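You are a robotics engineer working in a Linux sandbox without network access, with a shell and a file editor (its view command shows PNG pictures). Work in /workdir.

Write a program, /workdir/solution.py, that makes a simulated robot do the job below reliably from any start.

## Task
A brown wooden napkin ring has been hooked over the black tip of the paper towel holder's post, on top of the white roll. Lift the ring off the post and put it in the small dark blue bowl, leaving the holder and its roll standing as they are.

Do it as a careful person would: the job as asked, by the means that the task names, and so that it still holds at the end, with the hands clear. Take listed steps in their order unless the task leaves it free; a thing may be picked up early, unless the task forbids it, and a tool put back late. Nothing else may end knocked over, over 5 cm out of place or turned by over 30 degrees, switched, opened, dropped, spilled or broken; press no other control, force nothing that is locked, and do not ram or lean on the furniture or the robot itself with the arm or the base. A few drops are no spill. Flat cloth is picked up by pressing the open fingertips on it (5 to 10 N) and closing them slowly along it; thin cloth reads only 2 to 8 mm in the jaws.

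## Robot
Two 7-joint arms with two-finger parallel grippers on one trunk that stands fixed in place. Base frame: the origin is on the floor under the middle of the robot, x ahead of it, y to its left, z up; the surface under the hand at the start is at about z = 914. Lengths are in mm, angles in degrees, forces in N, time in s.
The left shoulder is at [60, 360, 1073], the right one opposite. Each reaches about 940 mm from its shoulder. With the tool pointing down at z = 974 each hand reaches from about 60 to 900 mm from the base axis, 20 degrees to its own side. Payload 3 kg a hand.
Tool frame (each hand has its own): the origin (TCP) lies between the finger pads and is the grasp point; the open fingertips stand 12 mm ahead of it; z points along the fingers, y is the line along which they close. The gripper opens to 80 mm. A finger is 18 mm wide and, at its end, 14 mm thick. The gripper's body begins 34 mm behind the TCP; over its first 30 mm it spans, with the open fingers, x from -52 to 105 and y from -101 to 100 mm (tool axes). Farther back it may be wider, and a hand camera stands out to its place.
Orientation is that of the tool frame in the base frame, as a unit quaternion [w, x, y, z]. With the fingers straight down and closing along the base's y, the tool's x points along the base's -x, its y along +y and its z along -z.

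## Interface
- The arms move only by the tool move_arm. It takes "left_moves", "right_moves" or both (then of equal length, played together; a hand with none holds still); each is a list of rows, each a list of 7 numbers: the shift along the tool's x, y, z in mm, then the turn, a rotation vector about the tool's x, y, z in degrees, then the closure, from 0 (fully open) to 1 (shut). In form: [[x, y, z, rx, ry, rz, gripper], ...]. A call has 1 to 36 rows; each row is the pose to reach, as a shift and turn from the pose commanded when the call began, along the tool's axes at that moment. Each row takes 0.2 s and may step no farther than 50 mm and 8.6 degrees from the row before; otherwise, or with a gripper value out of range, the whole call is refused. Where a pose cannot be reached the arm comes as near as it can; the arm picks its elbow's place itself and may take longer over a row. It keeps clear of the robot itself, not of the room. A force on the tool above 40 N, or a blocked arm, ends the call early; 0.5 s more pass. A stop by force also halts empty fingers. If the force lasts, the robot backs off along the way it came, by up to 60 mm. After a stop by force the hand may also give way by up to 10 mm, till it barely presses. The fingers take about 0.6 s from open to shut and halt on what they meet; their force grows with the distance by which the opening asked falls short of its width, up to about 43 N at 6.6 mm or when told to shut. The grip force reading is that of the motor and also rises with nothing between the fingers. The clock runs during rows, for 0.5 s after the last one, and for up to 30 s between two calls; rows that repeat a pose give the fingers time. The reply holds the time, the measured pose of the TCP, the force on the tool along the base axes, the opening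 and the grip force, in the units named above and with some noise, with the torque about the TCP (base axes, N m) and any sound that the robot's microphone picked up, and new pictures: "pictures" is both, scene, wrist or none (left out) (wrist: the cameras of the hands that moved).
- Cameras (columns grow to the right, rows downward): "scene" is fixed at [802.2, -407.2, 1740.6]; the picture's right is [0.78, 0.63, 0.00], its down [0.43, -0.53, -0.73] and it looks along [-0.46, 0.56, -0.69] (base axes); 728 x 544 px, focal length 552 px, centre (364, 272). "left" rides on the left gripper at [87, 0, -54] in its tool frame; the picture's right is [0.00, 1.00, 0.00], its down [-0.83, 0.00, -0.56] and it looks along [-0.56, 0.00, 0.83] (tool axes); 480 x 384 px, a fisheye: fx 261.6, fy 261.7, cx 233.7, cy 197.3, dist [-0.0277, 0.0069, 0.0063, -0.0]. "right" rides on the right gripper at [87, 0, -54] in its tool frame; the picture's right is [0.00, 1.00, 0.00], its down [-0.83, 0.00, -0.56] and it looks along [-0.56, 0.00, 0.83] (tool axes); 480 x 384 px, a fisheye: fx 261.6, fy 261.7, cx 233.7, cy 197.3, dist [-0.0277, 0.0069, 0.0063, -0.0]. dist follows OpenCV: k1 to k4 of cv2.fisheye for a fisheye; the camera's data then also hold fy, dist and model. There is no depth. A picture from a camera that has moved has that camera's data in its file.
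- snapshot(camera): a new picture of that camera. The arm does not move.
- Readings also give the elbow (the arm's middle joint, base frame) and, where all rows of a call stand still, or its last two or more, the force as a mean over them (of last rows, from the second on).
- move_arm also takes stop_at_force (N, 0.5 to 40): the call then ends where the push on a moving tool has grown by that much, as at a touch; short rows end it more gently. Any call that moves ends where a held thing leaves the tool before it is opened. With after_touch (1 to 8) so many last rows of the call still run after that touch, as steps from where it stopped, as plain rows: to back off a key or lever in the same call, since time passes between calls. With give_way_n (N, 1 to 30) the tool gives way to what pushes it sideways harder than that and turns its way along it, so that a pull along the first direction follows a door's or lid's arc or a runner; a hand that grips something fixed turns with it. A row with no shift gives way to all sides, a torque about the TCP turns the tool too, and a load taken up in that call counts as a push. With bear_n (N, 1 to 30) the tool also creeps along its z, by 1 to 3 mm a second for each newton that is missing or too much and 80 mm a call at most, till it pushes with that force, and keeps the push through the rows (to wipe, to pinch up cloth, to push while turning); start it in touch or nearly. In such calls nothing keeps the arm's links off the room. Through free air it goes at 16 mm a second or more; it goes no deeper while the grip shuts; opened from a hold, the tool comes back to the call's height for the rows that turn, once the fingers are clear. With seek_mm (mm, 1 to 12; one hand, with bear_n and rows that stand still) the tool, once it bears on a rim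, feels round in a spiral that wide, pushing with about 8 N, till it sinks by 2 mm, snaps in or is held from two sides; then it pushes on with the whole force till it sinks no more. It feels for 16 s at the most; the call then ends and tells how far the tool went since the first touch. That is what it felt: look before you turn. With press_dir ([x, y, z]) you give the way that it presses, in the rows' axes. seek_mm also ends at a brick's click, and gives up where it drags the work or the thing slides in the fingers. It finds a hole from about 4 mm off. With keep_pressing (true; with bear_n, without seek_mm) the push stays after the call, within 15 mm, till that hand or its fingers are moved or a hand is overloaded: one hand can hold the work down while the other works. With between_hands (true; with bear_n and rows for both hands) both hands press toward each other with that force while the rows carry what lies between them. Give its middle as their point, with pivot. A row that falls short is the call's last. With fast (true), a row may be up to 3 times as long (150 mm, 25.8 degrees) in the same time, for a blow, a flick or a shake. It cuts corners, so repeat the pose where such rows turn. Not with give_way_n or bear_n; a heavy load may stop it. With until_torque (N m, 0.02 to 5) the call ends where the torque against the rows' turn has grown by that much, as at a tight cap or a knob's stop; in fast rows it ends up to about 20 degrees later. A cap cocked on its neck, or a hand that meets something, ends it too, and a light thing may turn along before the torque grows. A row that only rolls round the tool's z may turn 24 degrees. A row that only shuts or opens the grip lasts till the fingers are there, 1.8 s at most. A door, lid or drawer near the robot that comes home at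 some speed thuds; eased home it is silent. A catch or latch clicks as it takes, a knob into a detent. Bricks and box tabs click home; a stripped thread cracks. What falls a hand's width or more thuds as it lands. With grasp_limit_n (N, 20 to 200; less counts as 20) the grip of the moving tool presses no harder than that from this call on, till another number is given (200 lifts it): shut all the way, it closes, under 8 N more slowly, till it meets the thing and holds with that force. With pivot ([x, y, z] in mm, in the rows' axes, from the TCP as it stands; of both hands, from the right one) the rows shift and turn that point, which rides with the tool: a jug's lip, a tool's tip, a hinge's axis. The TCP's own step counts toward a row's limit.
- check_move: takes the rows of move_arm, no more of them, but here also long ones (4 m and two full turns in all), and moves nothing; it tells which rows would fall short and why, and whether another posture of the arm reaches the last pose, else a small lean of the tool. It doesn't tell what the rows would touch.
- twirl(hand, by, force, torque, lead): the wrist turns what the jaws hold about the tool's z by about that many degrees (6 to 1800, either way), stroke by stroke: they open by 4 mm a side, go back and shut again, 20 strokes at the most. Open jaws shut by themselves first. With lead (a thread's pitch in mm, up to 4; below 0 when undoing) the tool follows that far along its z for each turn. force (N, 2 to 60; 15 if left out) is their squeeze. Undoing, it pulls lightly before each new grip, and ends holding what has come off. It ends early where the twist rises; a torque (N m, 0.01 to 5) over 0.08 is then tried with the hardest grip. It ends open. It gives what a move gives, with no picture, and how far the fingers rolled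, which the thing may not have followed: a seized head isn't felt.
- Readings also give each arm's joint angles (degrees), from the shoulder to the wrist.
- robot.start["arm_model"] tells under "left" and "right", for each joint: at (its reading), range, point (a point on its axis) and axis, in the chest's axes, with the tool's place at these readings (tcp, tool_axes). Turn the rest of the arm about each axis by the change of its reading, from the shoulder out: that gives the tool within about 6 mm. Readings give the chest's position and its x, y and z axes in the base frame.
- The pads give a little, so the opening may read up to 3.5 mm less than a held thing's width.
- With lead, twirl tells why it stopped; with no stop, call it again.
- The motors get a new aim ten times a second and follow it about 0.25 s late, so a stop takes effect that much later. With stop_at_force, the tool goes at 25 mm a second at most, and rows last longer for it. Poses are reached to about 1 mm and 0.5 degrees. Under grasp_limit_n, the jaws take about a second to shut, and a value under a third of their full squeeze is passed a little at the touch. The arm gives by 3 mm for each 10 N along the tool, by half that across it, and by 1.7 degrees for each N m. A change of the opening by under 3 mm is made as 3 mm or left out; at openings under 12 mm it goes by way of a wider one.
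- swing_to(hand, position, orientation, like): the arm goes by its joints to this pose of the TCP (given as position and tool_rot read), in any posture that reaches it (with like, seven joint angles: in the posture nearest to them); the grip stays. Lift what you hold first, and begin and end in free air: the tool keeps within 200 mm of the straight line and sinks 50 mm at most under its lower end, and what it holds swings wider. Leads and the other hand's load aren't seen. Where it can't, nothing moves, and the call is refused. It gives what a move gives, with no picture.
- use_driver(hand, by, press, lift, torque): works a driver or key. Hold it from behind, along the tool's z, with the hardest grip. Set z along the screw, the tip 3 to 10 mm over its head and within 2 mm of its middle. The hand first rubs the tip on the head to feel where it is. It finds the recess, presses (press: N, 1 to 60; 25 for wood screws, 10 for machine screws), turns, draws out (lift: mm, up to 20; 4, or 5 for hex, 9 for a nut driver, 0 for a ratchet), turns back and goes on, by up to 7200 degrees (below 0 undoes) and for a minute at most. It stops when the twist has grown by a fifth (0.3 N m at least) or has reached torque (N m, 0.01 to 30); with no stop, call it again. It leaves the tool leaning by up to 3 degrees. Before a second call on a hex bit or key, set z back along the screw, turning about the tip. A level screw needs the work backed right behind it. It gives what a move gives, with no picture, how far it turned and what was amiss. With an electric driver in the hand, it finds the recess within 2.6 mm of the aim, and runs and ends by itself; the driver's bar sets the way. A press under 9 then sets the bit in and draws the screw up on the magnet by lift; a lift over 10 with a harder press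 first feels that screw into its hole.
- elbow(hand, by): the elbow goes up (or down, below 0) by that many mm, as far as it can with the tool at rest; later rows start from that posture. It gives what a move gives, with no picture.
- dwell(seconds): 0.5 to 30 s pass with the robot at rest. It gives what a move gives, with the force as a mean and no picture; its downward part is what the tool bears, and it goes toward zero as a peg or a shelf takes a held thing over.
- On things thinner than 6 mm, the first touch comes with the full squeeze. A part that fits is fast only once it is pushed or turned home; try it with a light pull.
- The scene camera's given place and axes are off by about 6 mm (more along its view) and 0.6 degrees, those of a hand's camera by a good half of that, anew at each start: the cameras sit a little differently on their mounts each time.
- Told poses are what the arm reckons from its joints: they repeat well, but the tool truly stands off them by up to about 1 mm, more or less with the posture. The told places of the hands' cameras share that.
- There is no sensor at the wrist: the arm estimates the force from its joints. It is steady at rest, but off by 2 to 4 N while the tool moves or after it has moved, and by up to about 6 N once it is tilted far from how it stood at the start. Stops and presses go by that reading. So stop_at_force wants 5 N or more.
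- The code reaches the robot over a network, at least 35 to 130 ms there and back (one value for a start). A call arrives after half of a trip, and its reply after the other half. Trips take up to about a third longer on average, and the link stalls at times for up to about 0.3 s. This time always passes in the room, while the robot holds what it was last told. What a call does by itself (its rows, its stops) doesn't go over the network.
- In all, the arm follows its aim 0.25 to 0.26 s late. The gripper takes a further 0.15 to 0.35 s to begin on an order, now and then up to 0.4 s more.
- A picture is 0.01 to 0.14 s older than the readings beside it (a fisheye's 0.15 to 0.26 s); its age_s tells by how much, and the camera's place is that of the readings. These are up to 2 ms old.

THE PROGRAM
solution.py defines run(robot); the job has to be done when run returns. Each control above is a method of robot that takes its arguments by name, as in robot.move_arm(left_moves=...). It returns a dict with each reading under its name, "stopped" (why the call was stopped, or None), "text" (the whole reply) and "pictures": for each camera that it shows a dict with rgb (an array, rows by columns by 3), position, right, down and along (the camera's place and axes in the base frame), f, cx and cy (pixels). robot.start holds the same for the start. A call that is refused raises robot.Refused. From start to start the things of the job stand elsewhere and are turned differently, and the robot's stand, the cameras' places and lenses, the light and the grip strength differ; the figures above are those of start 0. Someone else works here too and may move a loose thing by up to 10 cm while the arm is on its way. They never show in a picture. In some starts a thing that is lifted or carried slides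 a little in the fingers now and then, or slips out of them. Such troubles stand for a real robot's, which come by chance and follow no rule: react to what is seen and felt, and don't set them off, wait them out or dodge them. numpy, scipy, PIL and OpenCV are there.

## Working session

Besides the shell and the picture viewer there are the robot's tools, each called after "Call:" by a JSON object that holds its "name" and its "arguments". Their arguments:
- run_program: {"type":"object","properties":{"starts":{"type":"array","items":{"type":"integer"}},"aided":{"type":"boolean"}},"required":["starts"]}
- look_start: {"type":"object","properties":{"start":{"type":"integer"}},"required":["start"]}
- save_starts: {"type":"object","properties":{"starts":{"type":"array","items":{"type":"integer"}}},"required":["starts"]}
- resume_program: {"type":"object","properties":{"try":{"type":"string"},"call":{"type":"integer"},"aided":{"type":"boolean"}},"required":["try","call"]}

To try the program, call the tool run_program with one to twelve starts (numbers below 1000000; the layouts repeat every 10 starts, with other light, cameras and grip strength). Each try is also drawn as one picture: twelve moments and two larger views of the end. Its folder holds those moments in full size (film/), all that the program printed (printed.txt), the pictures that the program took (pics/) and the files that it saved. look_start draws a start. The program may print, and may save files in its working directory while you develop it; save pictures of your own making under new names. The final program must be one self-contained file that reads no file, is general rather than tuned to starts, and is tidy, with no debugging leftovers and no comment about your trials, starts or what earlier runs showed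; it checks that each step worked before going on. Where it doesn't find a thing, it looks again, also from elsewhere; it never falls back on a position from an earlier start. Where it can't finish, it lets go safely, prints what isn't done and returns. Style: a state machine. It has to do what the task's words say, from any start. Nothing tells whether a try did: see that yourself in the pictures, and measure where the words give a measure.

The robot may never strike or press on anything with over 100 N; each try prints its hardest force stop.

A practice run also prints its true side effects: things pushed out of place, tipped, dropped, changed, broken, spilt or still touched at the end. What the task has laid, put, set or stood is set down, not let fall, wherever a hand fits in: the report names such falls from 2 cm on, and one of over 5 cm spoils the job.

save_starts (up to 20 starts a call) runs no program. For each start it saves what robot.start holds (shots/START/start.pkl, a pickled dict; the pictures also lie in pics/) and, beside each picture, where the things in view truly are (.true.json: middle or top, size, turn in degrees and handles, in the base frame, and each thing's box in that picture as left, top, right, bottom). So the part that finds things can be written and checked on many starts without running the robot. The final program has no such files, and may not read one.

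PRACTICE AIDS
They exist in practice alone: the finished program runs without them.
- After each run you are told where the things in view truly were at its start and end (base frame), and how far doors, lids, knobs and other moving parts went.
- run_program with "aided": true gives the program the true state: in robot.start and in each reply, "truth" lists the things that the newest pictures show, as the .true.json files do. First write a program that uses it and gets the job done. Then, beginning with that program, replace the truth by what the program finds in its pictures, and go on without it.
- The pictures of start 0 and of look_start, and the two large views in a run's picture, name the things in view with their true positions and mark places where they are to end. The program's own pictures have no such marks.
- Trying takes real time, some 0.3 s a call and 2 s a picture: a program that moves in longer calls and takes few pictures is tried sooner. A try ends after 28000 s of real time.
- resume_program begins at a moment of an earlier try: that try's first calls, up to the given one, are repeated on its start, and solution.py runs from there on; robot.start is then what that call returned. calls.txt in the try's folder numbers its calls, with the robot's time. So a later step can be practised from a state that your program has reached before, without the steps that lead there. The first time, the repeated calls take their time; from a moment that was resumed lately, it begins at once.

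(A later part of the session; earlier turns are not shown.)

View /workdir/dev/a.png

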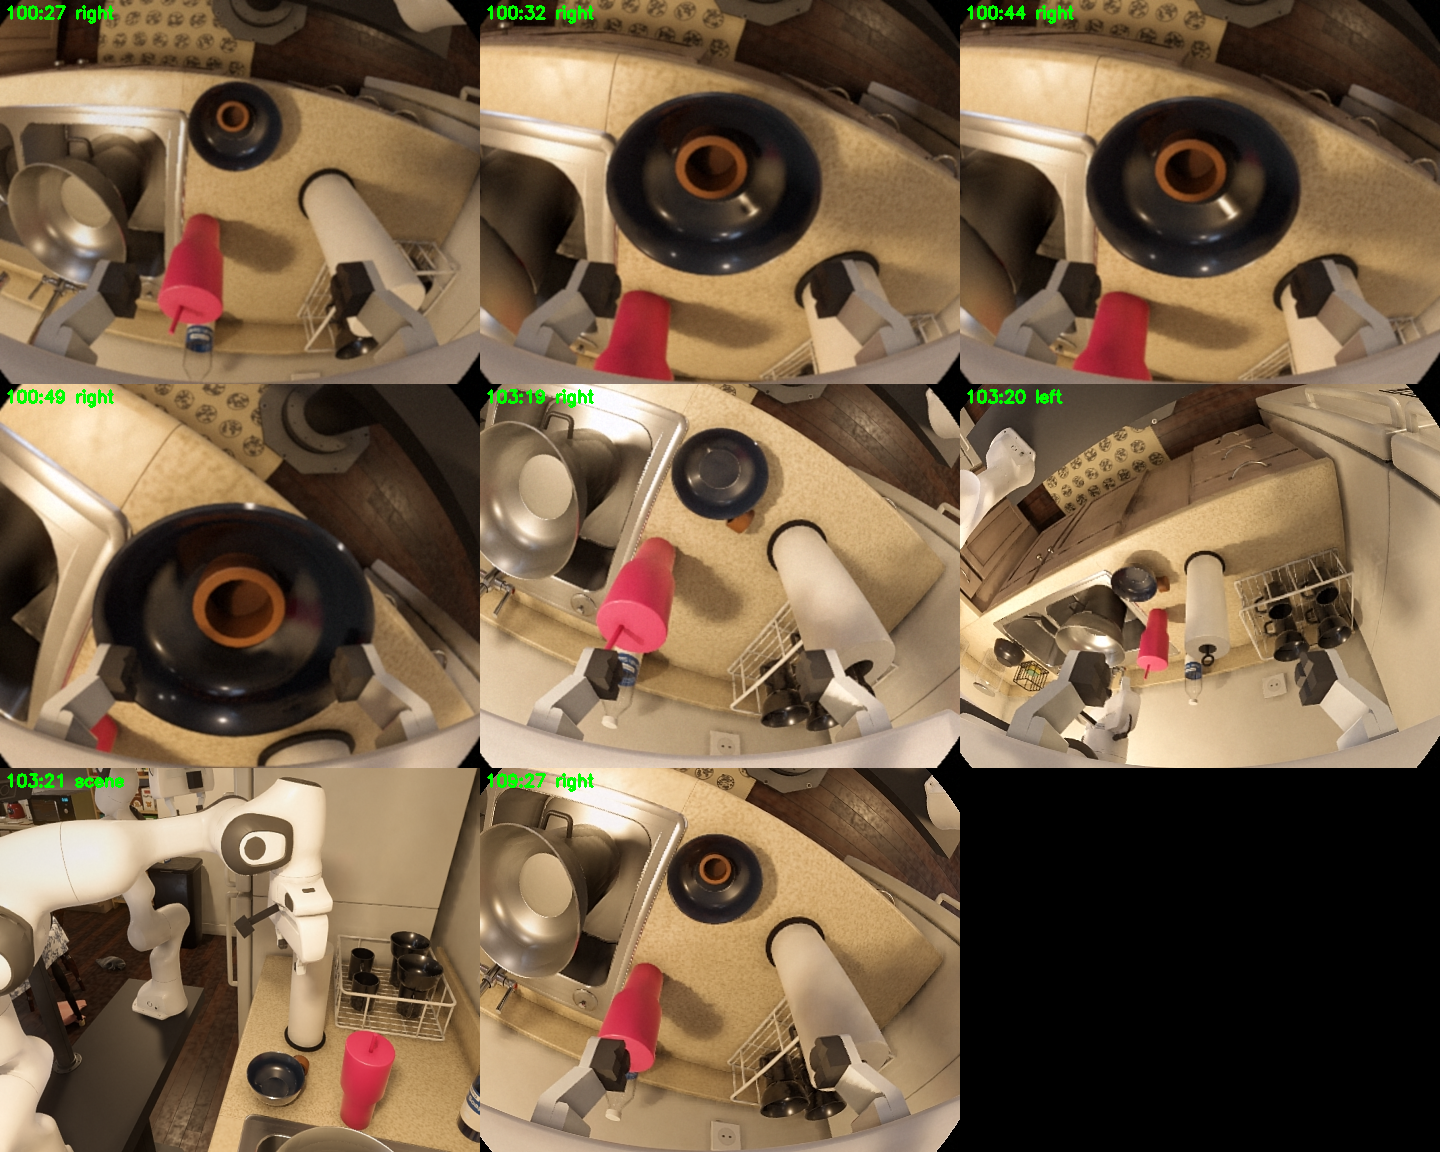

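```bash
cd /workdir; ls; ls dev runs; cat dev/build.sh; cat dev/p1_head.py dev/p2_vision.py
```

```text
dev
pics
runs
shots
solution.py
start0
dev:
a.png
build.sh
cam.py
data.py
devtail.py
drop.py
final.py
m_left.png
m_right.png
m_scene.png
modes.py
mont.py
montage.py
p1_head.py
p2_vision.py
p3_plan.py
p4_job.py
p5_states.py
pics.py
proto.py
t1.py
t10.py
t11.py
t12.py
t13.py
t2.py
t3.py
t4.py
t5.py
t6.py
t7.py
t8.py
t9.py
truth.py
z_bowl.png
z_ring.png
zoom.py

runs:
002_start0
003_start1
003_start10
003_start11
003_start12
003_start2
003_start3
003_start4
003_start5
003_start6
003_start7
003_start8
003_start9
004_start20
004_start21
004_start22
005_start23
005_start24
005_start25
005_start26
005_start27
005_start28
005_start29
005_start30
005_start31
005_start32
005_start33
005_start34
006_start100
006_start101
006_start102
006_start103
006_start104
006_start105
006_start106
006_start107
006_start108
006_start109
#!/bin/bash
cd /workdir
cat dev/p1_head.py dev/p2_vision.py dev/p3_plan.py dev/p4_job.py dev/p5_states.py > dev/final.py
cp dev/final.py solution.py
for f in "$@"; do cat $f >> solution.py; done
python3 -m pyflakes dev/final.py 2>/dev/null; python3 -c "import ast;ast.parse(open('solution.py').read())"; awk 'length>100{print FILENAME": "FNR" too long"}' dev/final.py; wc -l dev/final.py
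"""Lift the napkin ring off the paper towel holder's post and set it down in the dark blue bowl.

Lengths are in mm and angles in degrees, in the robot's base frame unless stated otherwise.
"""
from collections import Counter
from dataclasses import dataclass, replace
from functools import cached_property
from itertools import product

import cv2
import numpy as np
from scipy.optimize import least_squares
from scipy.spatial.transform import Rotation

UP = np.array([0.0, 0.0, 1.0])

# The counter, and the part of the space over it that the hands can work in.
COUNTER_Z = 914.0
WORK_X = (250.0, 950.0)
WORK_Y = (-600.0, 600.0)

# The things. Outlines are lists of (height, radius).
RING_RADIUS, RING_HEIGHT = 23.5, 25.0
RING_OUTLINE = ((-RING_HEIGHT / 2, RING_RADIUS), (RING_HEIGHT / 2, RING_RADIUS))
ROLL_RADIUS, ROLL_TOP = 47.0, COUNTER_Z + 283.0
POST_RADIUS, POST_TOP = 15.0, ROLL_TOP + 45.0
FOOT_RADIUS, FOOT_TOP = 60.0, COUNTER_Z + 8.0
HOLDER_OUTLINE = ((FOOT_TOP, FOOT_RADIUS), (ROLL_TOP, ROLL_RADIUS), (POST_TOP, POST_RADIUS))
BOWL_RADIUS, BOWL_RIM, BOWL_FLOOR = 69.0, COUNTER_Z + 56.0, COUNTER_Z + 6.5
BOWL_INSIDE = ((BOWL_FLOOR, 31.0), (BOWL_FLOOR + 17.0, 54.0), (BOWL_RIM, 66.0))
CUP_RADIUS, CUP_TOP = 48.0, COUNTER_Z + 252.0
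CUP_OUTLINE = ((0.0, 33.0), (100.0, 45.0), (204.0, CUP_RADIUS))

# The robot.
SIDES = {"left": 1.0, "right": -1.0}
UPPER_ARM, FOREARM, WRIST_OFFSET, TOOL_LENGTH = 326.6, 392.8, 88.0, 207.0
EASY_REACH = 698.0  # from shoulder to wrist, with the elbow still bent
FULL_OPENING = 80.0
# A black finger pad as the hand's camera sees it: (outward from the jaw's face, toward the tip).
PAD_OUTLINE = ((-0.3, 13.0), (10.4, 13.0), (15.0, 0.0), (6.6, -9.0), (-1.3, -9.0), (-2.4, -4.0),
               (-1.7, -2.0), (-4.2, 2.5), (-4.2, 5.5), (-1.5, 9.5))
PAD_TOWARD_TIP = np.array([0.527, 0.0, 0.850])  # in the tool's axes, across the line of sight

# At this height of the TCP, a ring that hangs from the very fingertips still clears the post.
TRAVEL_Z = POST_TOP + RING_HEIGHT + 16.0
LIFT = 55.0  # straight up from a grasp, this frees the ring from the post
TOUCH_FORCE, BUMP_FORCE = 6.0, 10.0


def unit(vector):
    return vector / np.linalg.norm(vector, axis=-1, keepdims=True)


def compass(count):
    """That many directions in a plane, evenly spread."""
    angles = np.linspace(0.0, 2.0 * np.pi, count, endpoint=False)
    return np.column_stack([np.cos(angles), np.sin(angles)])


def cross_axes(axis):
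    """Two unit vectors at right angles to the axis and to each other."""
    first = unit(np.cross(axis, np.eye(3)[np.argmin(np.abs(axis))]))
    return np.array([first, np.cross(axis, first)])


def turned_shape(origin, axis, outline):
    """Points on the circles of a round thing."""
    circle = compass(48) @ cross_axes(axis)
    return np.vstack([origin + height * axis + radius * circle for height, radius in outline])


def at_height(xy, z):
    xy = np.asarray(xy, float)[..., :2]
    return np.concatenate([xy, np.full(xy.shape[:-1] + (1,), z)], axis=-1)


def apart(a, b):
    """Distance as seen from above."""
    return np.linalg.norm(np.asarray(a)[..., :2] - np.asarray(b)[..., :2], axis=-1)


def in_workspace(point):
    return WORK_X[0] < point[0] < WORK_X[1] and WORK_Y[0] < point[1] < WORK_Y[1]


# ---------------------------------------------------------------------------------- seeing

class View:
    """A picture with its camera. Its colours are taken relative to its own bright parts."""

    def __init__(self, picture, shift=0.0):
        self.origin = np.asarray(picture["position"], float) + shift
        self.axes = np.array([picture[name] for name in ("right", "down", "along")], float)
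        self.focal = np.array([picture["f"], picture.get("fy", picture["f"])], float)
        self.middle = np.array([picture["cx"], picture["cy"]], float)
        self.fisheye = picture["dist"] if picture.get("model") == "fisheye" else None
        smooth = cv2.GaussianBlur(np.asarray(picture["rgb"], np.float32), (0, 0), 0.8)
        red, green, blue = np.moveaxis(np.log(smooth + 6.0), -1, 0)
        bright = green >= np.percentile(green, 60)
        self.light, self.red, self.yellow = (
            layer - np.median(layer[bright]) for layer in (green, red - green, green - blue))
        self.pink = (self.red > 0.55) & (self.yellow < -0.05)

    def stretch(self, angle):
        return 1.0 + sum(k * angle ** (2 * i + 2) for i, k in enumerate(self.fisheye))

    def pixels(self, points):
        local = (points - self.origin) @ self.axes.T
        if self.fisheye is None:
            scale = 1.0 / np.maximum(local[..., 2:], 1e-3)
        else:
            off_axis = np.linalg.norm(local[..., :2], axis=-1, keepdims=True) + 1e-9
            angle = np.arctan2(off_axis, local[..., 2:])
            scale = angle * self.stretch(angle) / off_axis
        return self.middle + self.focal * local[..., :2] * scale

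    def rays(self, pixels):
        flat = (np.asarray(pixels, float) - self.middle) / self.focal
        if self.fisheye is None:
            return unit(at_height(flat, 1.0)) @ self.axes
        angle = bent = np.linalg.norm(flat, axis=-1, keepdims=True) + 1e-9
        for _ in range(6):
            angle = bent / self.stretch(angle)
        return np.concatenate([flat * np.sin(angle) / bent, np.cos(angle)], axis=-1) @ self.axes

    def sample(self, layer, points):
        """The layer's values at a 2-D array of points; NaN outside of the picture."""
        pixels = np.clip(self.pixels(points), -1e4, 1e4).astype(np.float32)
        return cv2.remap(layer, pixels, None, cv2.INTER_LINEAR, borderValue=np.nan)

    def blobs(self, mask, least_area):
        mask = cv2.morphologyEx(mask.astype(np.uint8), cv2.MORPH_CLOSE, np.ones((3, 3), np.uint8))
        contours, _ = cv2.findContours(mask, cv2.RETR_EXTERNAL, cv2.CHAIN_APPROX_SIMPLE)
        return [Blob(self, cv2.convexHull(contour)[:, 0])
                for contour in contours if cv2.contourArea(contour) >= least_area]

    @cached_property
    def brown_blobs(self):
        near_pink = cv2.dilate(self.pink.astype(np.uint8), np.ones((3, 3), np.uint8)) > 0
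        brown = (self.red > 0.25) & (self.yellow > 0.16) & (self.red + self.yellow > 0.5)
        return self.blobs(brown & ~near_pink, 40)


class Blob:
    """A patch of colour, kept as how far it reaches to each side of its line of sight."""

    WAYS = compass(32)

    def __init__(self, view, hull):
        rays = view.rays(hull)
        self.view = view
        self.sight = unit(rays.min(axis=0) + rays.max(axis=0))
        self.sides = self.WAYS @ cross_axes(self.sight)
        self.reach = self.extent(rays)
        self.half_width = self.reach.mean()

    def extent(self, rays):
        return (rays @ self.sides.T / np.maximum(rays @ self.sight, 1e-3)[:, None]).max(axis=0)

    def misfit(self, shape):
        """By how many pixels the shape's silhouette overreaches the patch, on each side."""
        return (self.extent(shape - self.view.origin) - self.reach) * self.view.focal[0]

    def off_sight(self, point):
        return np.linalg.norm(np.cross(point - self.view.origin, self.sight))


@dataclass
class Ring:
    centre: np.ndarray
    axis: np.ndarray

    @property
    def shape(self):
        return turned_shape(self.centre, self.axis, RING_OUTLINE)

    @property
    def bottom(self):
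        return self.shape[:, 2].min()

    @property
    def tilt(self):
        return np.degrees(np.arccos(min(1.0, abs(self.axis[2]))))

    @property
    def width(self):
        """Its extent along y: between the jaws, if the ring is given in the tool's axes."""
        return np.ptp(self.shape[:, 1])

    def seen_from(self, position, turn):
        """The ring in the axes of a tool at that pose."""
        return Ring(turn.inv().apply(self.centre - position), turn.inv().apply(self.axis))

    def carried(self, position, turn):
        """A ring in the tool's axes, in the base frame with the tool at that pose."""
        return Ring(turn.apply(self.centre) + position, turn.apply(self.axis))


def fit_ring(blobs, guess, free_axis=False):
    """The ring whose silhouettes match the blobs best, and its mean misfit in pixels."""
    sideways = cross_axes(guess.axis) * free_axis

    def ring_of(values):
        return Ring(guess.centre + values[:3], unit(guess.axis + values[3:] @ sideways / 30.0))

    def misfit(values):
        # At a price, each blob may lie a little aside, and blur may have swollen or shrunk it.
        shape, flaws = ring_of(values[:5]).shape, values[5:].reshape(-1, 3)
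        sides = [blob.misfit(shape) + Blob.WAYS @ flaw[:2] + flaw[2]
                 for blob, flaw in zip(blobs, flaws)]
        return np.concatenate(sides + [0.05 * values[3:5], (flaws * (2.0, 2.0, 4.0)).ravel()])

    fit = least_squares(misfit, np.full(5 + 3 * len(blobs), 0.1), loss="soft_l1", max_nfev=40)
    return ring_of(fit.x[:5]), np.abs(fit.fun[:len(blobs) * len(Blob.WAYS)]).mean()


def fit_posed_ring(blobs, centre):
    """As fit_ring, in any attitude. The ring counts as lying flat unless it clearly does not."""
    flat = fit_ring(blobs, Ring(centre, UP))
    if flat[1] < 0.8:
        return flat
    axes = [unit(np.append(way, rise)) for way, rise in zip(compass(8), (0.0, 0.8) * 4)]
    tipped = min((fit_ring(blobs, Ring(centre, axis), free_axis=True) for axis in axes),
                 key=lambda fit: fit[1])
    return tipped if tipped[1] < 0.65 * flat[1] else flat


def matching_blobs(views, centre):
    """Of each view that has one, the blob that a ring near this place would make."""
    def fits(blob):
        radius = blob.half_width * (centre - blob.view.origin) @ blob.sight
        return blob.off_sight(centre) < 25.0 and 0.72 < radius / RING_RADIUS < 1.3

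    fitting = (list(filter(fits, view.brown_blobs)) for view in views)
    return [min(blobs, key=lambda blob: blob.off_sight(centre)) for blobs in fitting if blobs]


def find_ring(views):
    """The ring that most of these views agree on, two at the least; or None."""
    found, explained = [], set()
    for blob in (blob for view in views for blob in view.brown_blobs):
        places = [blob.view.origin + blob.sight * RING_RADIUS * size / blob.half_width
                  for size in np.linspace(0.8, 1.15, 15)]
        places = [place for place in places
                  if in_workspace(place) and COUNTER_Z - 200.0 < place[2] < POST_TOP + 40.0]
        if not places or blob in explained:
            continue
        place = max(places, key=lambda place: sum(
            30.0 - other.off_sight(place) for other in matching_blobs(views, place)))
        group = matching_blobs(views, place)
        while len(group) > 1:
            ring, misfit = fit_posed_ring(group, place)
            size = np.mean([other.half_width * other.view.focal[0] for other in group])
            if in_workspace(ring.centre) and misfit < 0.7 + 0.06 * size:
                found.append((-len(group), misfit / size, ring))
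                explained.update(group)
                break
            # Glare or something in the way may have cut a blob short.
            group.remove(max(group, key=lambda other: np.std(other.misfit(ring.shape))))
    return min(found, key=lambda entry: entry[:2])[2] if found else None


def circle_scores(view, grid, height, radius, band):
    """For each grid point, how much of a circle around it is dark inside and light outside."""
    step = grid[1, 0, 0] - grid[0, 0, 0]
    light = view.sample(view.light, at_height(grid, height))
    pad = int((radius + band) / step) + 2
    light = np.pad(light, pad, constant_values=np.nan)

    def shifted(offset):
        row, column = pad + np.rint(offset / step).astype(int)
        return light[row:row + grid.shape[0], column:column + grid.shape[1]]

    score = 0.0
    for way in compass(40):
        inside, outside = shifted(way * (radius - band)), shifted(way * (radius + band))
        score = score + np.nan_to_num(np.clip(outside - inside, -0.3, 0.7) * (inside < -0.8))
    return score / (40 * 0.7)


def find_circle(views, height, radius, band, bounds, allowed=lambda grid: True):
    """The middle of the best such circle within the bounds, and its score in each view."""
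    rim = radius + band
    grid = np.stack(np.meshgrid(*(np.arange(low - rim, high + rim, 2.5) for low, high in bounds),
                                indexing="ij"), axis=-1)
    scores = np.array([circle_scores(view, grid, height, radius, band) for view in views])
    blurred = [cv2.dilate(score.astype(np.float32), np.ones((3, 3), np.uint8)) for score in scores]
    total = np.sum(np.maximum(blurred, 0.0) ** 2 + 0.1 * scores, axis=0) * allowed(grid)
    row, column = np.unravel_index(np.argmax(total), total.shape)
    return grid[row, column], np.array(blurred)[:, row, column]


def fit_rim(view, middle):
    """The bowl's middle from its rim in a view from above, or None if the rim is not there."""
    ways = compass(72)
    radii = BOWL_RADIUS + np.arange(-12.0, 12.1, 0.5)
    for _ in range(2):
        spokes = at_height(middle + ways[:, None] * radii[:, None], BOWL_RIM)
        light = np.exp(np.minimum(view.sample(view.light, spokes), -0.4))
        rise = np.nan_to_num(light[:, 6:] - light[:, :-6]) * (light[:, :-6] < 0.4)
        clear = rise.max(axis=1) > 0.1
        if clear.sum() < 24:
            return None
        edge = middle + ways[clear] * radii[3:-3][rise[clear].argmax(axis=1), None]
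        fit = least_squares(lambda v: np.append(apart(edge, v) - v[2], v[2] - BOWL_RADIUS),
                            [*middle, BOWL_RADIUS], loss="cauchy", f_scale=1.5)
        middle = fit.x[:2]
    fits = np.sum(np.abs(fit.fun) < 2.5) >= 28 and abs(fit.x[2] - BOWL_RADIUS) < 5.0
    return middle if fits else None


def find_bowl(views):
    """The bowl's middle as seen from above, or None. The first view that shows its rim counts."""
    middle, scores = find_circle(views, BOWL_RIM, BOWL_RADIUS, 7.0, (WORK_X, WORK_Y))
    for view, score in zip(views, scores):
        refined = fit_rim(view, middle) if score > 0.5 else None
        if refined is not None:
            return refined
    return None


def find_holder(views, near, bowl):
    """The middle of the holder's black foot, looked for around a place, or None."""
    bounds = [(value - 110.0, value + 110.0) for value in near[:2]]
    middle, scores = find_circle(views, FOOT_TOP - 2.0, FOOT_RADIUS, 4.0, bounds,
                                 lambda grid: apart(grid, bowl) > BOWL_RADIUS + 35.0)
    return middle if scores.max() > 0.42 else None


def find_cup(views):
    """The foot of the tall pink cup on the counter, or None. Parts of it may be hidden."""
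    blobs = [blob for view in views for blob in view.blobs(view.pink, 300)]

    def misfits(xy, group):
        shape = turned_shape(at_height(xy, COUNTER_Z), UP, CUP_OUTLINE)
        return [np.maximum(blob.misfit(shape), -60.0) for blob in group]

    def agreement(xy):
        return sum(np.exp(-np.abs(misfit) / 8.0).mean() * (np.percentile(misfit, 25) > -12.0)
                   for misfit in misfits(xy, blobs))

    places = [blob.view.origin + blob.sight * (z - blob.view.origin[2]) / blob.sight[2]
              for blob in blobs for z in COUNTER_Z + np.arange(20.0, 200.0, 10.0)
              if blob.sight[2] < -0.2]
    places = [place[:2] for place in places if in_workspace(place)]
    place = max(places, key=agreement, default=None)
    if place is None or agreement(place) < 0.2:
        return None
    group = [blob for blob, misfit in zip(blobs, misfits(place, blobs))
             if np.percentile(misfit, 25) > -12.0]
    return least_squares(lambda xy: np.concatenate(misfits(xy, group)), place,
                         loss="cauchy", f_scale=2.0).x


def camera_error(view, position, turn):
    """How far a hand's camera sits from its told place, in the tool's axes, or None.

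    It is the shift that lays the outlines of the wide open finger pads on their edges.
    """
    corners = np.array(PAD_OUTLINE)
    edge, outward = [], []
    for start, end in zip(corners, np.roll(corners, -1, axis=0)):
        count = int(np.linalg.norm(end - start) / 1.5) + 1
        edge += [start + (end - start) * (i + 0.5) / count for i in range(count)]
        outward += [unit(np.array([start[1] - end[1], end[0] - start[0]]))] * count

    def on_pads(flat):
        across = np.outer(flat[:, 0] + FULL_OPENING / 2, (0.0, 1.0, 0.0))
        along = np.outer(flat[:, 1], PAD_TOWARD_TIP)
        return position + turn.apply(np.vstack([along + across, along - across]))

    best = np.zeros(3)
    for step, count, band in ((1.5, 7, 1.3), (0.4, 5, 0.6)):
        shifts = best + step * np.array(list(product(range(-count, count + 1), repeat=3)))
        inside, outside = (
            view.sample(view.light, on_pads(np.array(edge) + sign * band * np.array(outward))
                        - turn.apply(shifts)[:, None]) for sign in (-1.0, 1.0))
        rise = np.nan_to_num(outside - inside)
        scores = np.where(rise > 0.0, np.sqrt(np.clip(rise, 0.0, 1.5)), -0.2).mean(axis=1)
        best = shifts[np.argmax(scores)]
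    return best if scores.max() > 0.6 else None
```

```bash
cd /workdir; cat dev/p3_plan.py dev/p4_job.py
```

```text
# -------------------------------------------------------------------------------- planning

def attitude(heading, pitch=0.0, roll=0.0):
    """Fingers down, camera looking along the heading; pitch points the fingers that way."""
    return Rotation.from_euler("ZYX", [heading, 180.0 - pitch, roll], degrees=True)


def bearing(start, end):
    return np.degrees(np.arctan2(end[1] - start[1], end[0] - start[0]))


def angle_between_lines(a, b):
    return abs((a - b + 90.0) % 180.0 - 90.0)


def box_points(xs, ys, zs):
    """Points on the walls and the front face of a box in the tool's axes."""
    x, y = (np.linspace(low, high, int((high - low) / 7.0) + 2) for low, high in (xs, ys))
    face = np.array(list(product(x, y)))
    wall = face[np.isin(face[:, 0], xs) | np.isin(face[:, 1], ys)]
    return np.vstack([at_height(face, zs[0])] + [at_height(wall, z) for z in zs[1:]])


HAND_POINTS = np.vstack([
    box_points((-32.0, 32.0), (-102.0, 102.0), (-34.0, -100.0, -160.0)),
    box_points((-52.0, 105.0), (-24.0, 24.0), (-34.0, -100.0)),
    turned_shape(np.zeros(3), -UP, ((100.0, 50.0), (190.0, 50.0), (280.0, 50.0)))])


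def finger_points(opening):
    one = box_points((-9.0, 9.0), (opening / 2, opening / 2 + 14.0), (12.0,))
    return np.vstack([one, one * (1.0, -1.0, 1.0)])


def wrist_of(shoulder, position, turn):
    """The wrist's middle and the forearm's way from there, with the elbow up."""
    fingers = turn.apply(UP)
    root = position - TOOL_LENGTH * fingers
    forearm = shoulder - root
    for _ in range(2):
        wrist = root + WRIST_OFFSET * unit(forearm - (forearm @ fingers) * fingers)
        span = np.linalg.norm(shoulder - wrist)
        line = (shoulder - wrist) / span
        cosine = (FOREARM ** 2 + span ** 2 - UPPER_ARM ** 2) / (2.0 * FOREARM * span)
        rise = np.arccos(np.clip(cosine, -1.0, 1.0)) + np.radians(12.0)
        forearm = np.cos(rise) * line + np.sin(rise) * unit(UP - line[2] * line)
    return wrist, forearm


def reaches(shoulder, position, turn):
    return np.linalg.norm(wrist_of(shoulder, position, turn)[0] - shoulder) < EASY_REACH


def lean_to_reach(shoulder, position, turn):
    """The turn, leaned away from the shoulder just as far as it takes to reach the position."""
    axis = unit(np.cross(position - shoulder, UP))
    for lean in np.arange(0.0, 41.0):
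        leaned = Rotation.from_rotvec(axis * lean, degrees=True) * turn
        if reaches(shoulder, position, leaned):
            break
    return leaned


def wrist_points(shoulder, position, turn):
    """Points on the wrist and the forearm, which bulges out to its left."""
    wrist, forearm = wrist_of(shoulder, position, turn)
    left = unit(np.cross(forearm, turn.apply(UP)))
    return np.vstack([
        turned_shape(wrist, left, ((-60.0, 55.0), (40.0, 55.0), (90.0, 55.0), (130.0, 45.0))),
        turned_shape(wrist + 85.0 * left, forearm, ((90.0, 40.0), (170.0, 40.0))),
        turned_shape(wrist, forearm, ((200.0, 65.0), (280.0, 65.0)))])


@dataclass
class Plan:
    """Where the TCP is to go, straight down from above, and how good that is."""
    position: np.ndarray
    turn: Rotation
    heading: float
    opening: float
    cost: float
    lowest_z: float


class Worktop:
    """What is known to stand on the counter, each thing by its middle as seen from above."""

    def __init__(self):
        self.holder = self.bowl = self.cup = None

    def ground(self, points):
        """The height of whatever lies under each point."""
        heights, radii = zip(*BOWL_INSIDE)
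        out = apart(points, self.bowl)
        height = np.where(out < BOWL_RADIUS + 4.0, np.interp(out, radii, heights), COUNTER_Z)
        for top, radius in HOLDER_OUTLINE:
            height = np.maximum(height, top * (apart(points, self.holder) < radius + 4.0))
        return height

    def clearance(self, points):
        """The least gap between the points and the tall things."""
        tall = ((self.holder, ROLL_RADIUS, ROLL_TOP), (self.cup, CUP_RADIUS, CUP_TOP))
        return min(np.maximum(apart(points, middle) - radius, points[:, 2] - top).min()
                   for middle, radius, top in tall if middle is not None)

    def rate(self, shoulder, position, turn, heading, opening, cost, most_gap):
        """The plan to come down on a position, or as near as things allow; None if too far off."""
        hand = position + turn.apply(HAND_POINTS)
        points = np.vstack([hand, position + turn.apply(finger_points(opening))])
        lowest_z = position[2] + (self.ground(points) - points[:, 2]).max() + 2.0
        gap = max(0.0, lowest_z - position[2])
        if gap > most_gap:
            return None
        room = self.clearance(np.vstack([hand, wrist_points(shoulder, position, turn)]) + gap * UP)
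        if room < 4.0:
            return None
        cost += 1.5 * gap + max(0.0, 35.0 - room) ** 2 / 20.0
        return Plan(position + gap * UP, turn, heading, opening, cost, lowest_z)


def cheapest(options, rate):
    """The best plan of the options, which begin with a cost that rating can only add to."""
    best = None
    for option in sorted(options, key=lambda option: option[0]):
        if best is not None and option[0] >= best.cost:
            break
        plan = rate(*option)
        if plan is not None and (best is None or plan.cost < best.cost):
            best = plan
    return best


def plan_grasp(worktop, shoulder, ring, blocked):
    """A grasp from above across the ring, with a heading unlike the blocked ones."""
    natural = bearing(shoulder, ring.centre)
    headings = natural + np.arange(-90.0, 91.0, 7.5)
    if ring.tilt > 20.0:
        # The pads must meet the wall squarely or, if the ring lies on its side, the two faces.
        spacing = 90.0 if ring.tilt > 70.0 else 180.0
        headings = bearing((0.0, 0.0), ring.axis) + spacing * np.arange(-4, 5)
        headings = headings[np.abs(headings - natural) < 100.0]
    options = [(0.03 * abs(heading - natural) + 0.4 * abs(pitch) + 0.8 * abs(roll) + 2.0 * narrow
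                + 100.0 * any(angle_between_lines(heading, other) < 30.0 for other in blocked),
                heading, pitch, roll, narrow)
               for heading, pitch, roll, narrow
               in product(headings, np.arange(-30.0, 36.0, 2.5), (0.0, -7.0, 7.0), (False, True))]

    def rate(cost, heading, pitch, roll, narrow):
        turn = attitude(heading, pitch, roll)
        width = ring.seen_from(0.0, turn).width
        opening = min(width + 14.0, FULL_OPENING) if narrow else FULL_OPENING
        tips = turn.apply(finger_points(opening))[:, 2].min()
        position = at_height(ring.centre, max(ring.centre[2] + 1.0, ring.bottom + 4.0 - tips))
        if not reaches(shoulder, position + LIFT * UP, turn):
            return None
        return worktop.rate(shoulder, position, turn, heading, opening, cost, most_gap=8.0)

    return cheapest(options, rate)


def plan_release(worktop, shoulder, held):
    """A pose that stands the ring on the bowl's floor; held is the ring in the tool's axes."""
    natural = bearing(shoulder, worktop.bowl)
    leans = np.arange(-20.0, 21.0, 5.0)
    options = [(0.05 * abs(heading - natural) + 0.6 * np.hypot(pitch, roll), heading, pitch, roll)
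               for heading, pitch, roll
               in product(natural + np.arange(-90.0, 91.0, 7.5), leans, leans)]

    def rate(cost, heading, pitch, roll):
        turn = attitude(heading, pitch, roll)
        hanging = held.carried(0.0, turn)
        position = at_height(worktop.bowl - hanging.centre[:2], BOWL_FLOOR - hanging.bottom)
        if not reaches(shoulder, position + LIFT * UP, turn):
            return None
        opening = held.width + 9.0
        return worktop.rate(shoulder, position, turn, heading, opening, cost, most_gap=14.0)

    return cheapest(options, rate)


# ---------------------------------------------------------------------------------- moving

class Rig:
    """The robot with its latest readings and its cameras."""

    def __init__(self, robot):
        self.robot = robot
        self.reading = robot.start
        self.arms = {side: Arm(self, side) for side in SIDES}

    def view(self, camera):
        """That camera's picture in the latest reading."""
        picture = self.reading["pictures"][camera]
        return self.arms[camera].view(picture) if camera in self.arms else View(picture)

    def look(self, camera):
        self.reading = {**self.reading, **self.robot.snapshot(camera=camera)}
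        return self.view(camera)


class Arm:
    """One arm. Its moves tell whether they ran to their end."""

    MOST_ROWS = 34

    def __init__(self, rig, side):
        self.rig, self.side = rig, side
        self.opening = FULL_OPENING
        self.camera_errors = []
        start = rig.reading
        self.shoulder = (np.array(start["chest position"])
                         + np.array(start["arm_model"][side]["point"][0]) @ start["chest axes"])

    @property
    def position(self):
        return np.array(self.rig.reading[f"{self.side}_position"], float)

    @property
    def turn(self):
        return Rotation.from_quat(np.roll(self.rig.reading[f"{self.side}_tool_rot"], -1))

    @property
    def width(self):
        return self.rig.reading[f"{self.side}_width"]

    @property
    def holds(self):
        """Whether something as thick as the ring keeps the jaws from shutting."""
        return self.opening == 0.0 and self.width > RING_HEIGHT - 8.0

    def view(self, picture):
        """A view from this hand, with the camera's place corrected by the sight of the fingers."""
        if self.width > FULL_OPENING - 1.0 and len(self.camera_errors) < 3:
            error = camera_error(View(picture), self.position, self.turn)
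            if error is not None:
                self.camera_errors.append(error)
        error = np.median(self.camera_errors, axis=0) if self.camera_errors else np.zeros(3)
        return View(picture, self.turn.apply(error))

    def look(self):
        return self.rig.look(self.side)

    def play(self, steps, **options):
        closure = 1.0 - self.opening / FULL_OPENING
        rows = [[*map(float, step), float(closure)] for step in steps]
        self.rig.reading = self.rig.robot.move_arm(**{f"{self.side}_moves": rows}, **options)
        return self.rig.reading["stopped"] is None

    def grip(self, opening):
        if opening != self.opening:
            self.opening = opening
            self.play(np.zeros((2, 6)))

    def move(self, position, turn, step=28.0, force=None):
        """Go straight to a pose at about so many mm a row, or feel the way up to a force."""
        options = {} if force is None else {"stop_at_force": force}
        while True:
            way = np.concatenate([self.turn.inv().apply(position - self.position),
                                  (self.turn.inv() * turn).as_rotvec(degrees=True)])
            count = int(max(np.linalg.norm(way[:3]) / step, np.linalg.norm(way[3:]) / 5.2)) + 1
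            shares = np.arange(1, count + 1) / count
            if force is None:
                shares = 0.5 - 0.5 * np.cos(np.pi * shares)
            before = self.position
            if not self.play(np.outer(shares[:self.MOST_ROWS], way), **options):
                return False
            if count <= self.MOST_ROWS or np.linalg.norm(self.position - before) < 10.0:
                return np.linalg.norm(self.position - position) < 12.0

    def reach(self, position, turn, **options):
        """As move, but leaning the hand where the arm would fall short."""
        return self.move(position, lean_to_reach(self.shoulder, position, turn), **options)

    def rise(self):
        """Go straight up until clear of all things, the first part by itself."""
        heights = (min(self.position[2] + LIFT, TRAVEL_Z), TRAVEL_Z)
        return all(self.position[2] > z - 5.0 or self.reach(at_height(self.position, z), self.turn)
                   for z in heights)

    def fly(self, position, turn):
        """Go up, then across to a position that is at least as high."""
        return self.rise() and self.reach(position, turn)

    def come_over(self, plan, height, **options):
        """Go to that height over a planned pose; by way of the top, unless nearly in line."""
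        position = plan.position + height * UP
        turn = lean_to_reach(self.shoulder, self.position, plan.turn)
        if apart(self.position, position) > 15.0 or (turn * self.turn.inv()).magnitude() > 0.15:
            if not self.fly(at_height(position, max(position[2], TRAVEL_Z)), plan.turn):
                return False
            if position[2] >= TRAVEL_Z:
                return True
        return self.reach(position, plan.turn, **options)


# ------------------------------------------------------------------------------------- job

class Job:
    """The state machine. Each state is a method that returns the next one, or None at the end."""

    MOST_VISITS = 8
    # Where a hand looks from for what is missing: x, y toward its own side, z, heading inward.
    LOOKOUTS = ((420.0, 150.0, 1380.0, 15.0), (520.0, 40.0, 1330.0, 10.0),
                (330.0, 90.0, 1340.0, -10.0), (560.0, 230.0, 1300.0, 45.0))

    def __init__(self, robot):
        self.rig = Rig(robot)
        self.worktop = Worktop()
        self.views = [self.rig.view(camera) for camera in (*SIDES, "scene")]
        self.arm = None         # the working arm, once chosen
        self.plan = None        # the grasp or the release that the hand is heading for
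        self.ring = None        # the ring where it lies, or where it was taken from
        self.held = None        # the ring in the tool's axes, since it was grasped
        self.grasp = None       # the plan by which it was grasped
        self.blocked = []       # headings at which a grasp has failed
        self.was_set_down = False
        self.trouble = None

    def run(self):
        visits = Counter()
        state = self.survey
        while state is not None:
            visits[state] += 1
            if visits[state] > self.MOST_VISITS:
                state = self.fail(f"the step '{state.__name__}' kept failing")
            print(f"{self.rig.reading['time_s']:5.1f} s  {state.__name__}")
            try:
                state = state()
            except self.rig.robot.Refused as refusal:
                state = None if self.trouble else self.fail(f"a move was refused ({refusal})")
        print(f"Not done: {self.trouble}." if self.trouble else "Done: the ring lies in the bowl.")

    def fail(self, trouble):
        self.trouble = trouble
        return self.give_up

    # Looking

    def look_all(self, arm):
        """New views from all cameras, that hand's first."""
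        self.views = [arm.look(), self.other(arm).look(), self.rig.look("scene")]
        return self.views

    def look_around(self):
        """Yields the latest views, and then views from one lookout after another."""
        yield self.views
        for arm in [self.arm] if self.arm else self.rig.arms.values():
            self.park(self.other(arm))
            own = SIDES[arm.side]
            for x, y, z, heading in self.LOOKOUTS:
                arm.fly(np.array([x, own * y, z]), attitude(-own * heading))
                yield self.look_all(arm)

    def other(self, arm):
        return next(other for other in self.rig.arms.values() if other is not arm)

    def park(self, arm):
        """Draw a hand back toward the trunk, from where its camera overlooks the counter."""
        own = SIDES[arm.side]
        beside = 200.0 if self.worktop.holder is None else own * self.worktop.holder[1] + 140.0
        position = np.array([250.0, own * np.clip(beside, 180.0, 280.0), 1470.0])
        if np.linalg.norm(position - arm.position) > 40.0:
            arm.fly(position, attitude(-own * 25.0, 8.0))

    def note_things(self, views):
        """Bring the worktop up to date; tells whether the bowl was seen."""
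        top = self.worktop
        bowl, cup = find_bowl(views), find_cup(views)
        top.bowl = top.bowl if bowl is None else bowl
        top.cup = top.cup if cup is None else cup
        if self.held is not None:
            holder = find_holder(views, top.holder, top.bowl)
            if holder is not None and apart(holder, top.holder) > 30.0:
                top.holder = holder
        return bowl is not None

    def note_ring(self, ring):
        """Until it is first taken, the ring also shows where the holder stands."""
        self.ring = ring
        if self.held is None:
            self.worktop.holder = ring.centre[:2]

    def note_hold(self, view):
        """Note how the ring sits between the fingers, as it may have slid."""
        arm = self.arm
        expected = self.held.carried(arm.position, arm.turn)
        blobs = matching_blobs([view], expected.centre)
        for free_axis in (False, True) if blobs else ():
            ring, misfit = fit_ring(blobs, expected, free_axis)
            if misfit < 2.5 and np.linalg.norm(ring.centre - arm.position) < 35.0:
                self.held = ring.seen_from(arm.position, arm.turn)
                break

    def in_bowl(self, ring):
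        return apart(ring.centre, self.worktop.bowl) < 45.0 and ring.bottom < BOWL_RIM + 10.0
```

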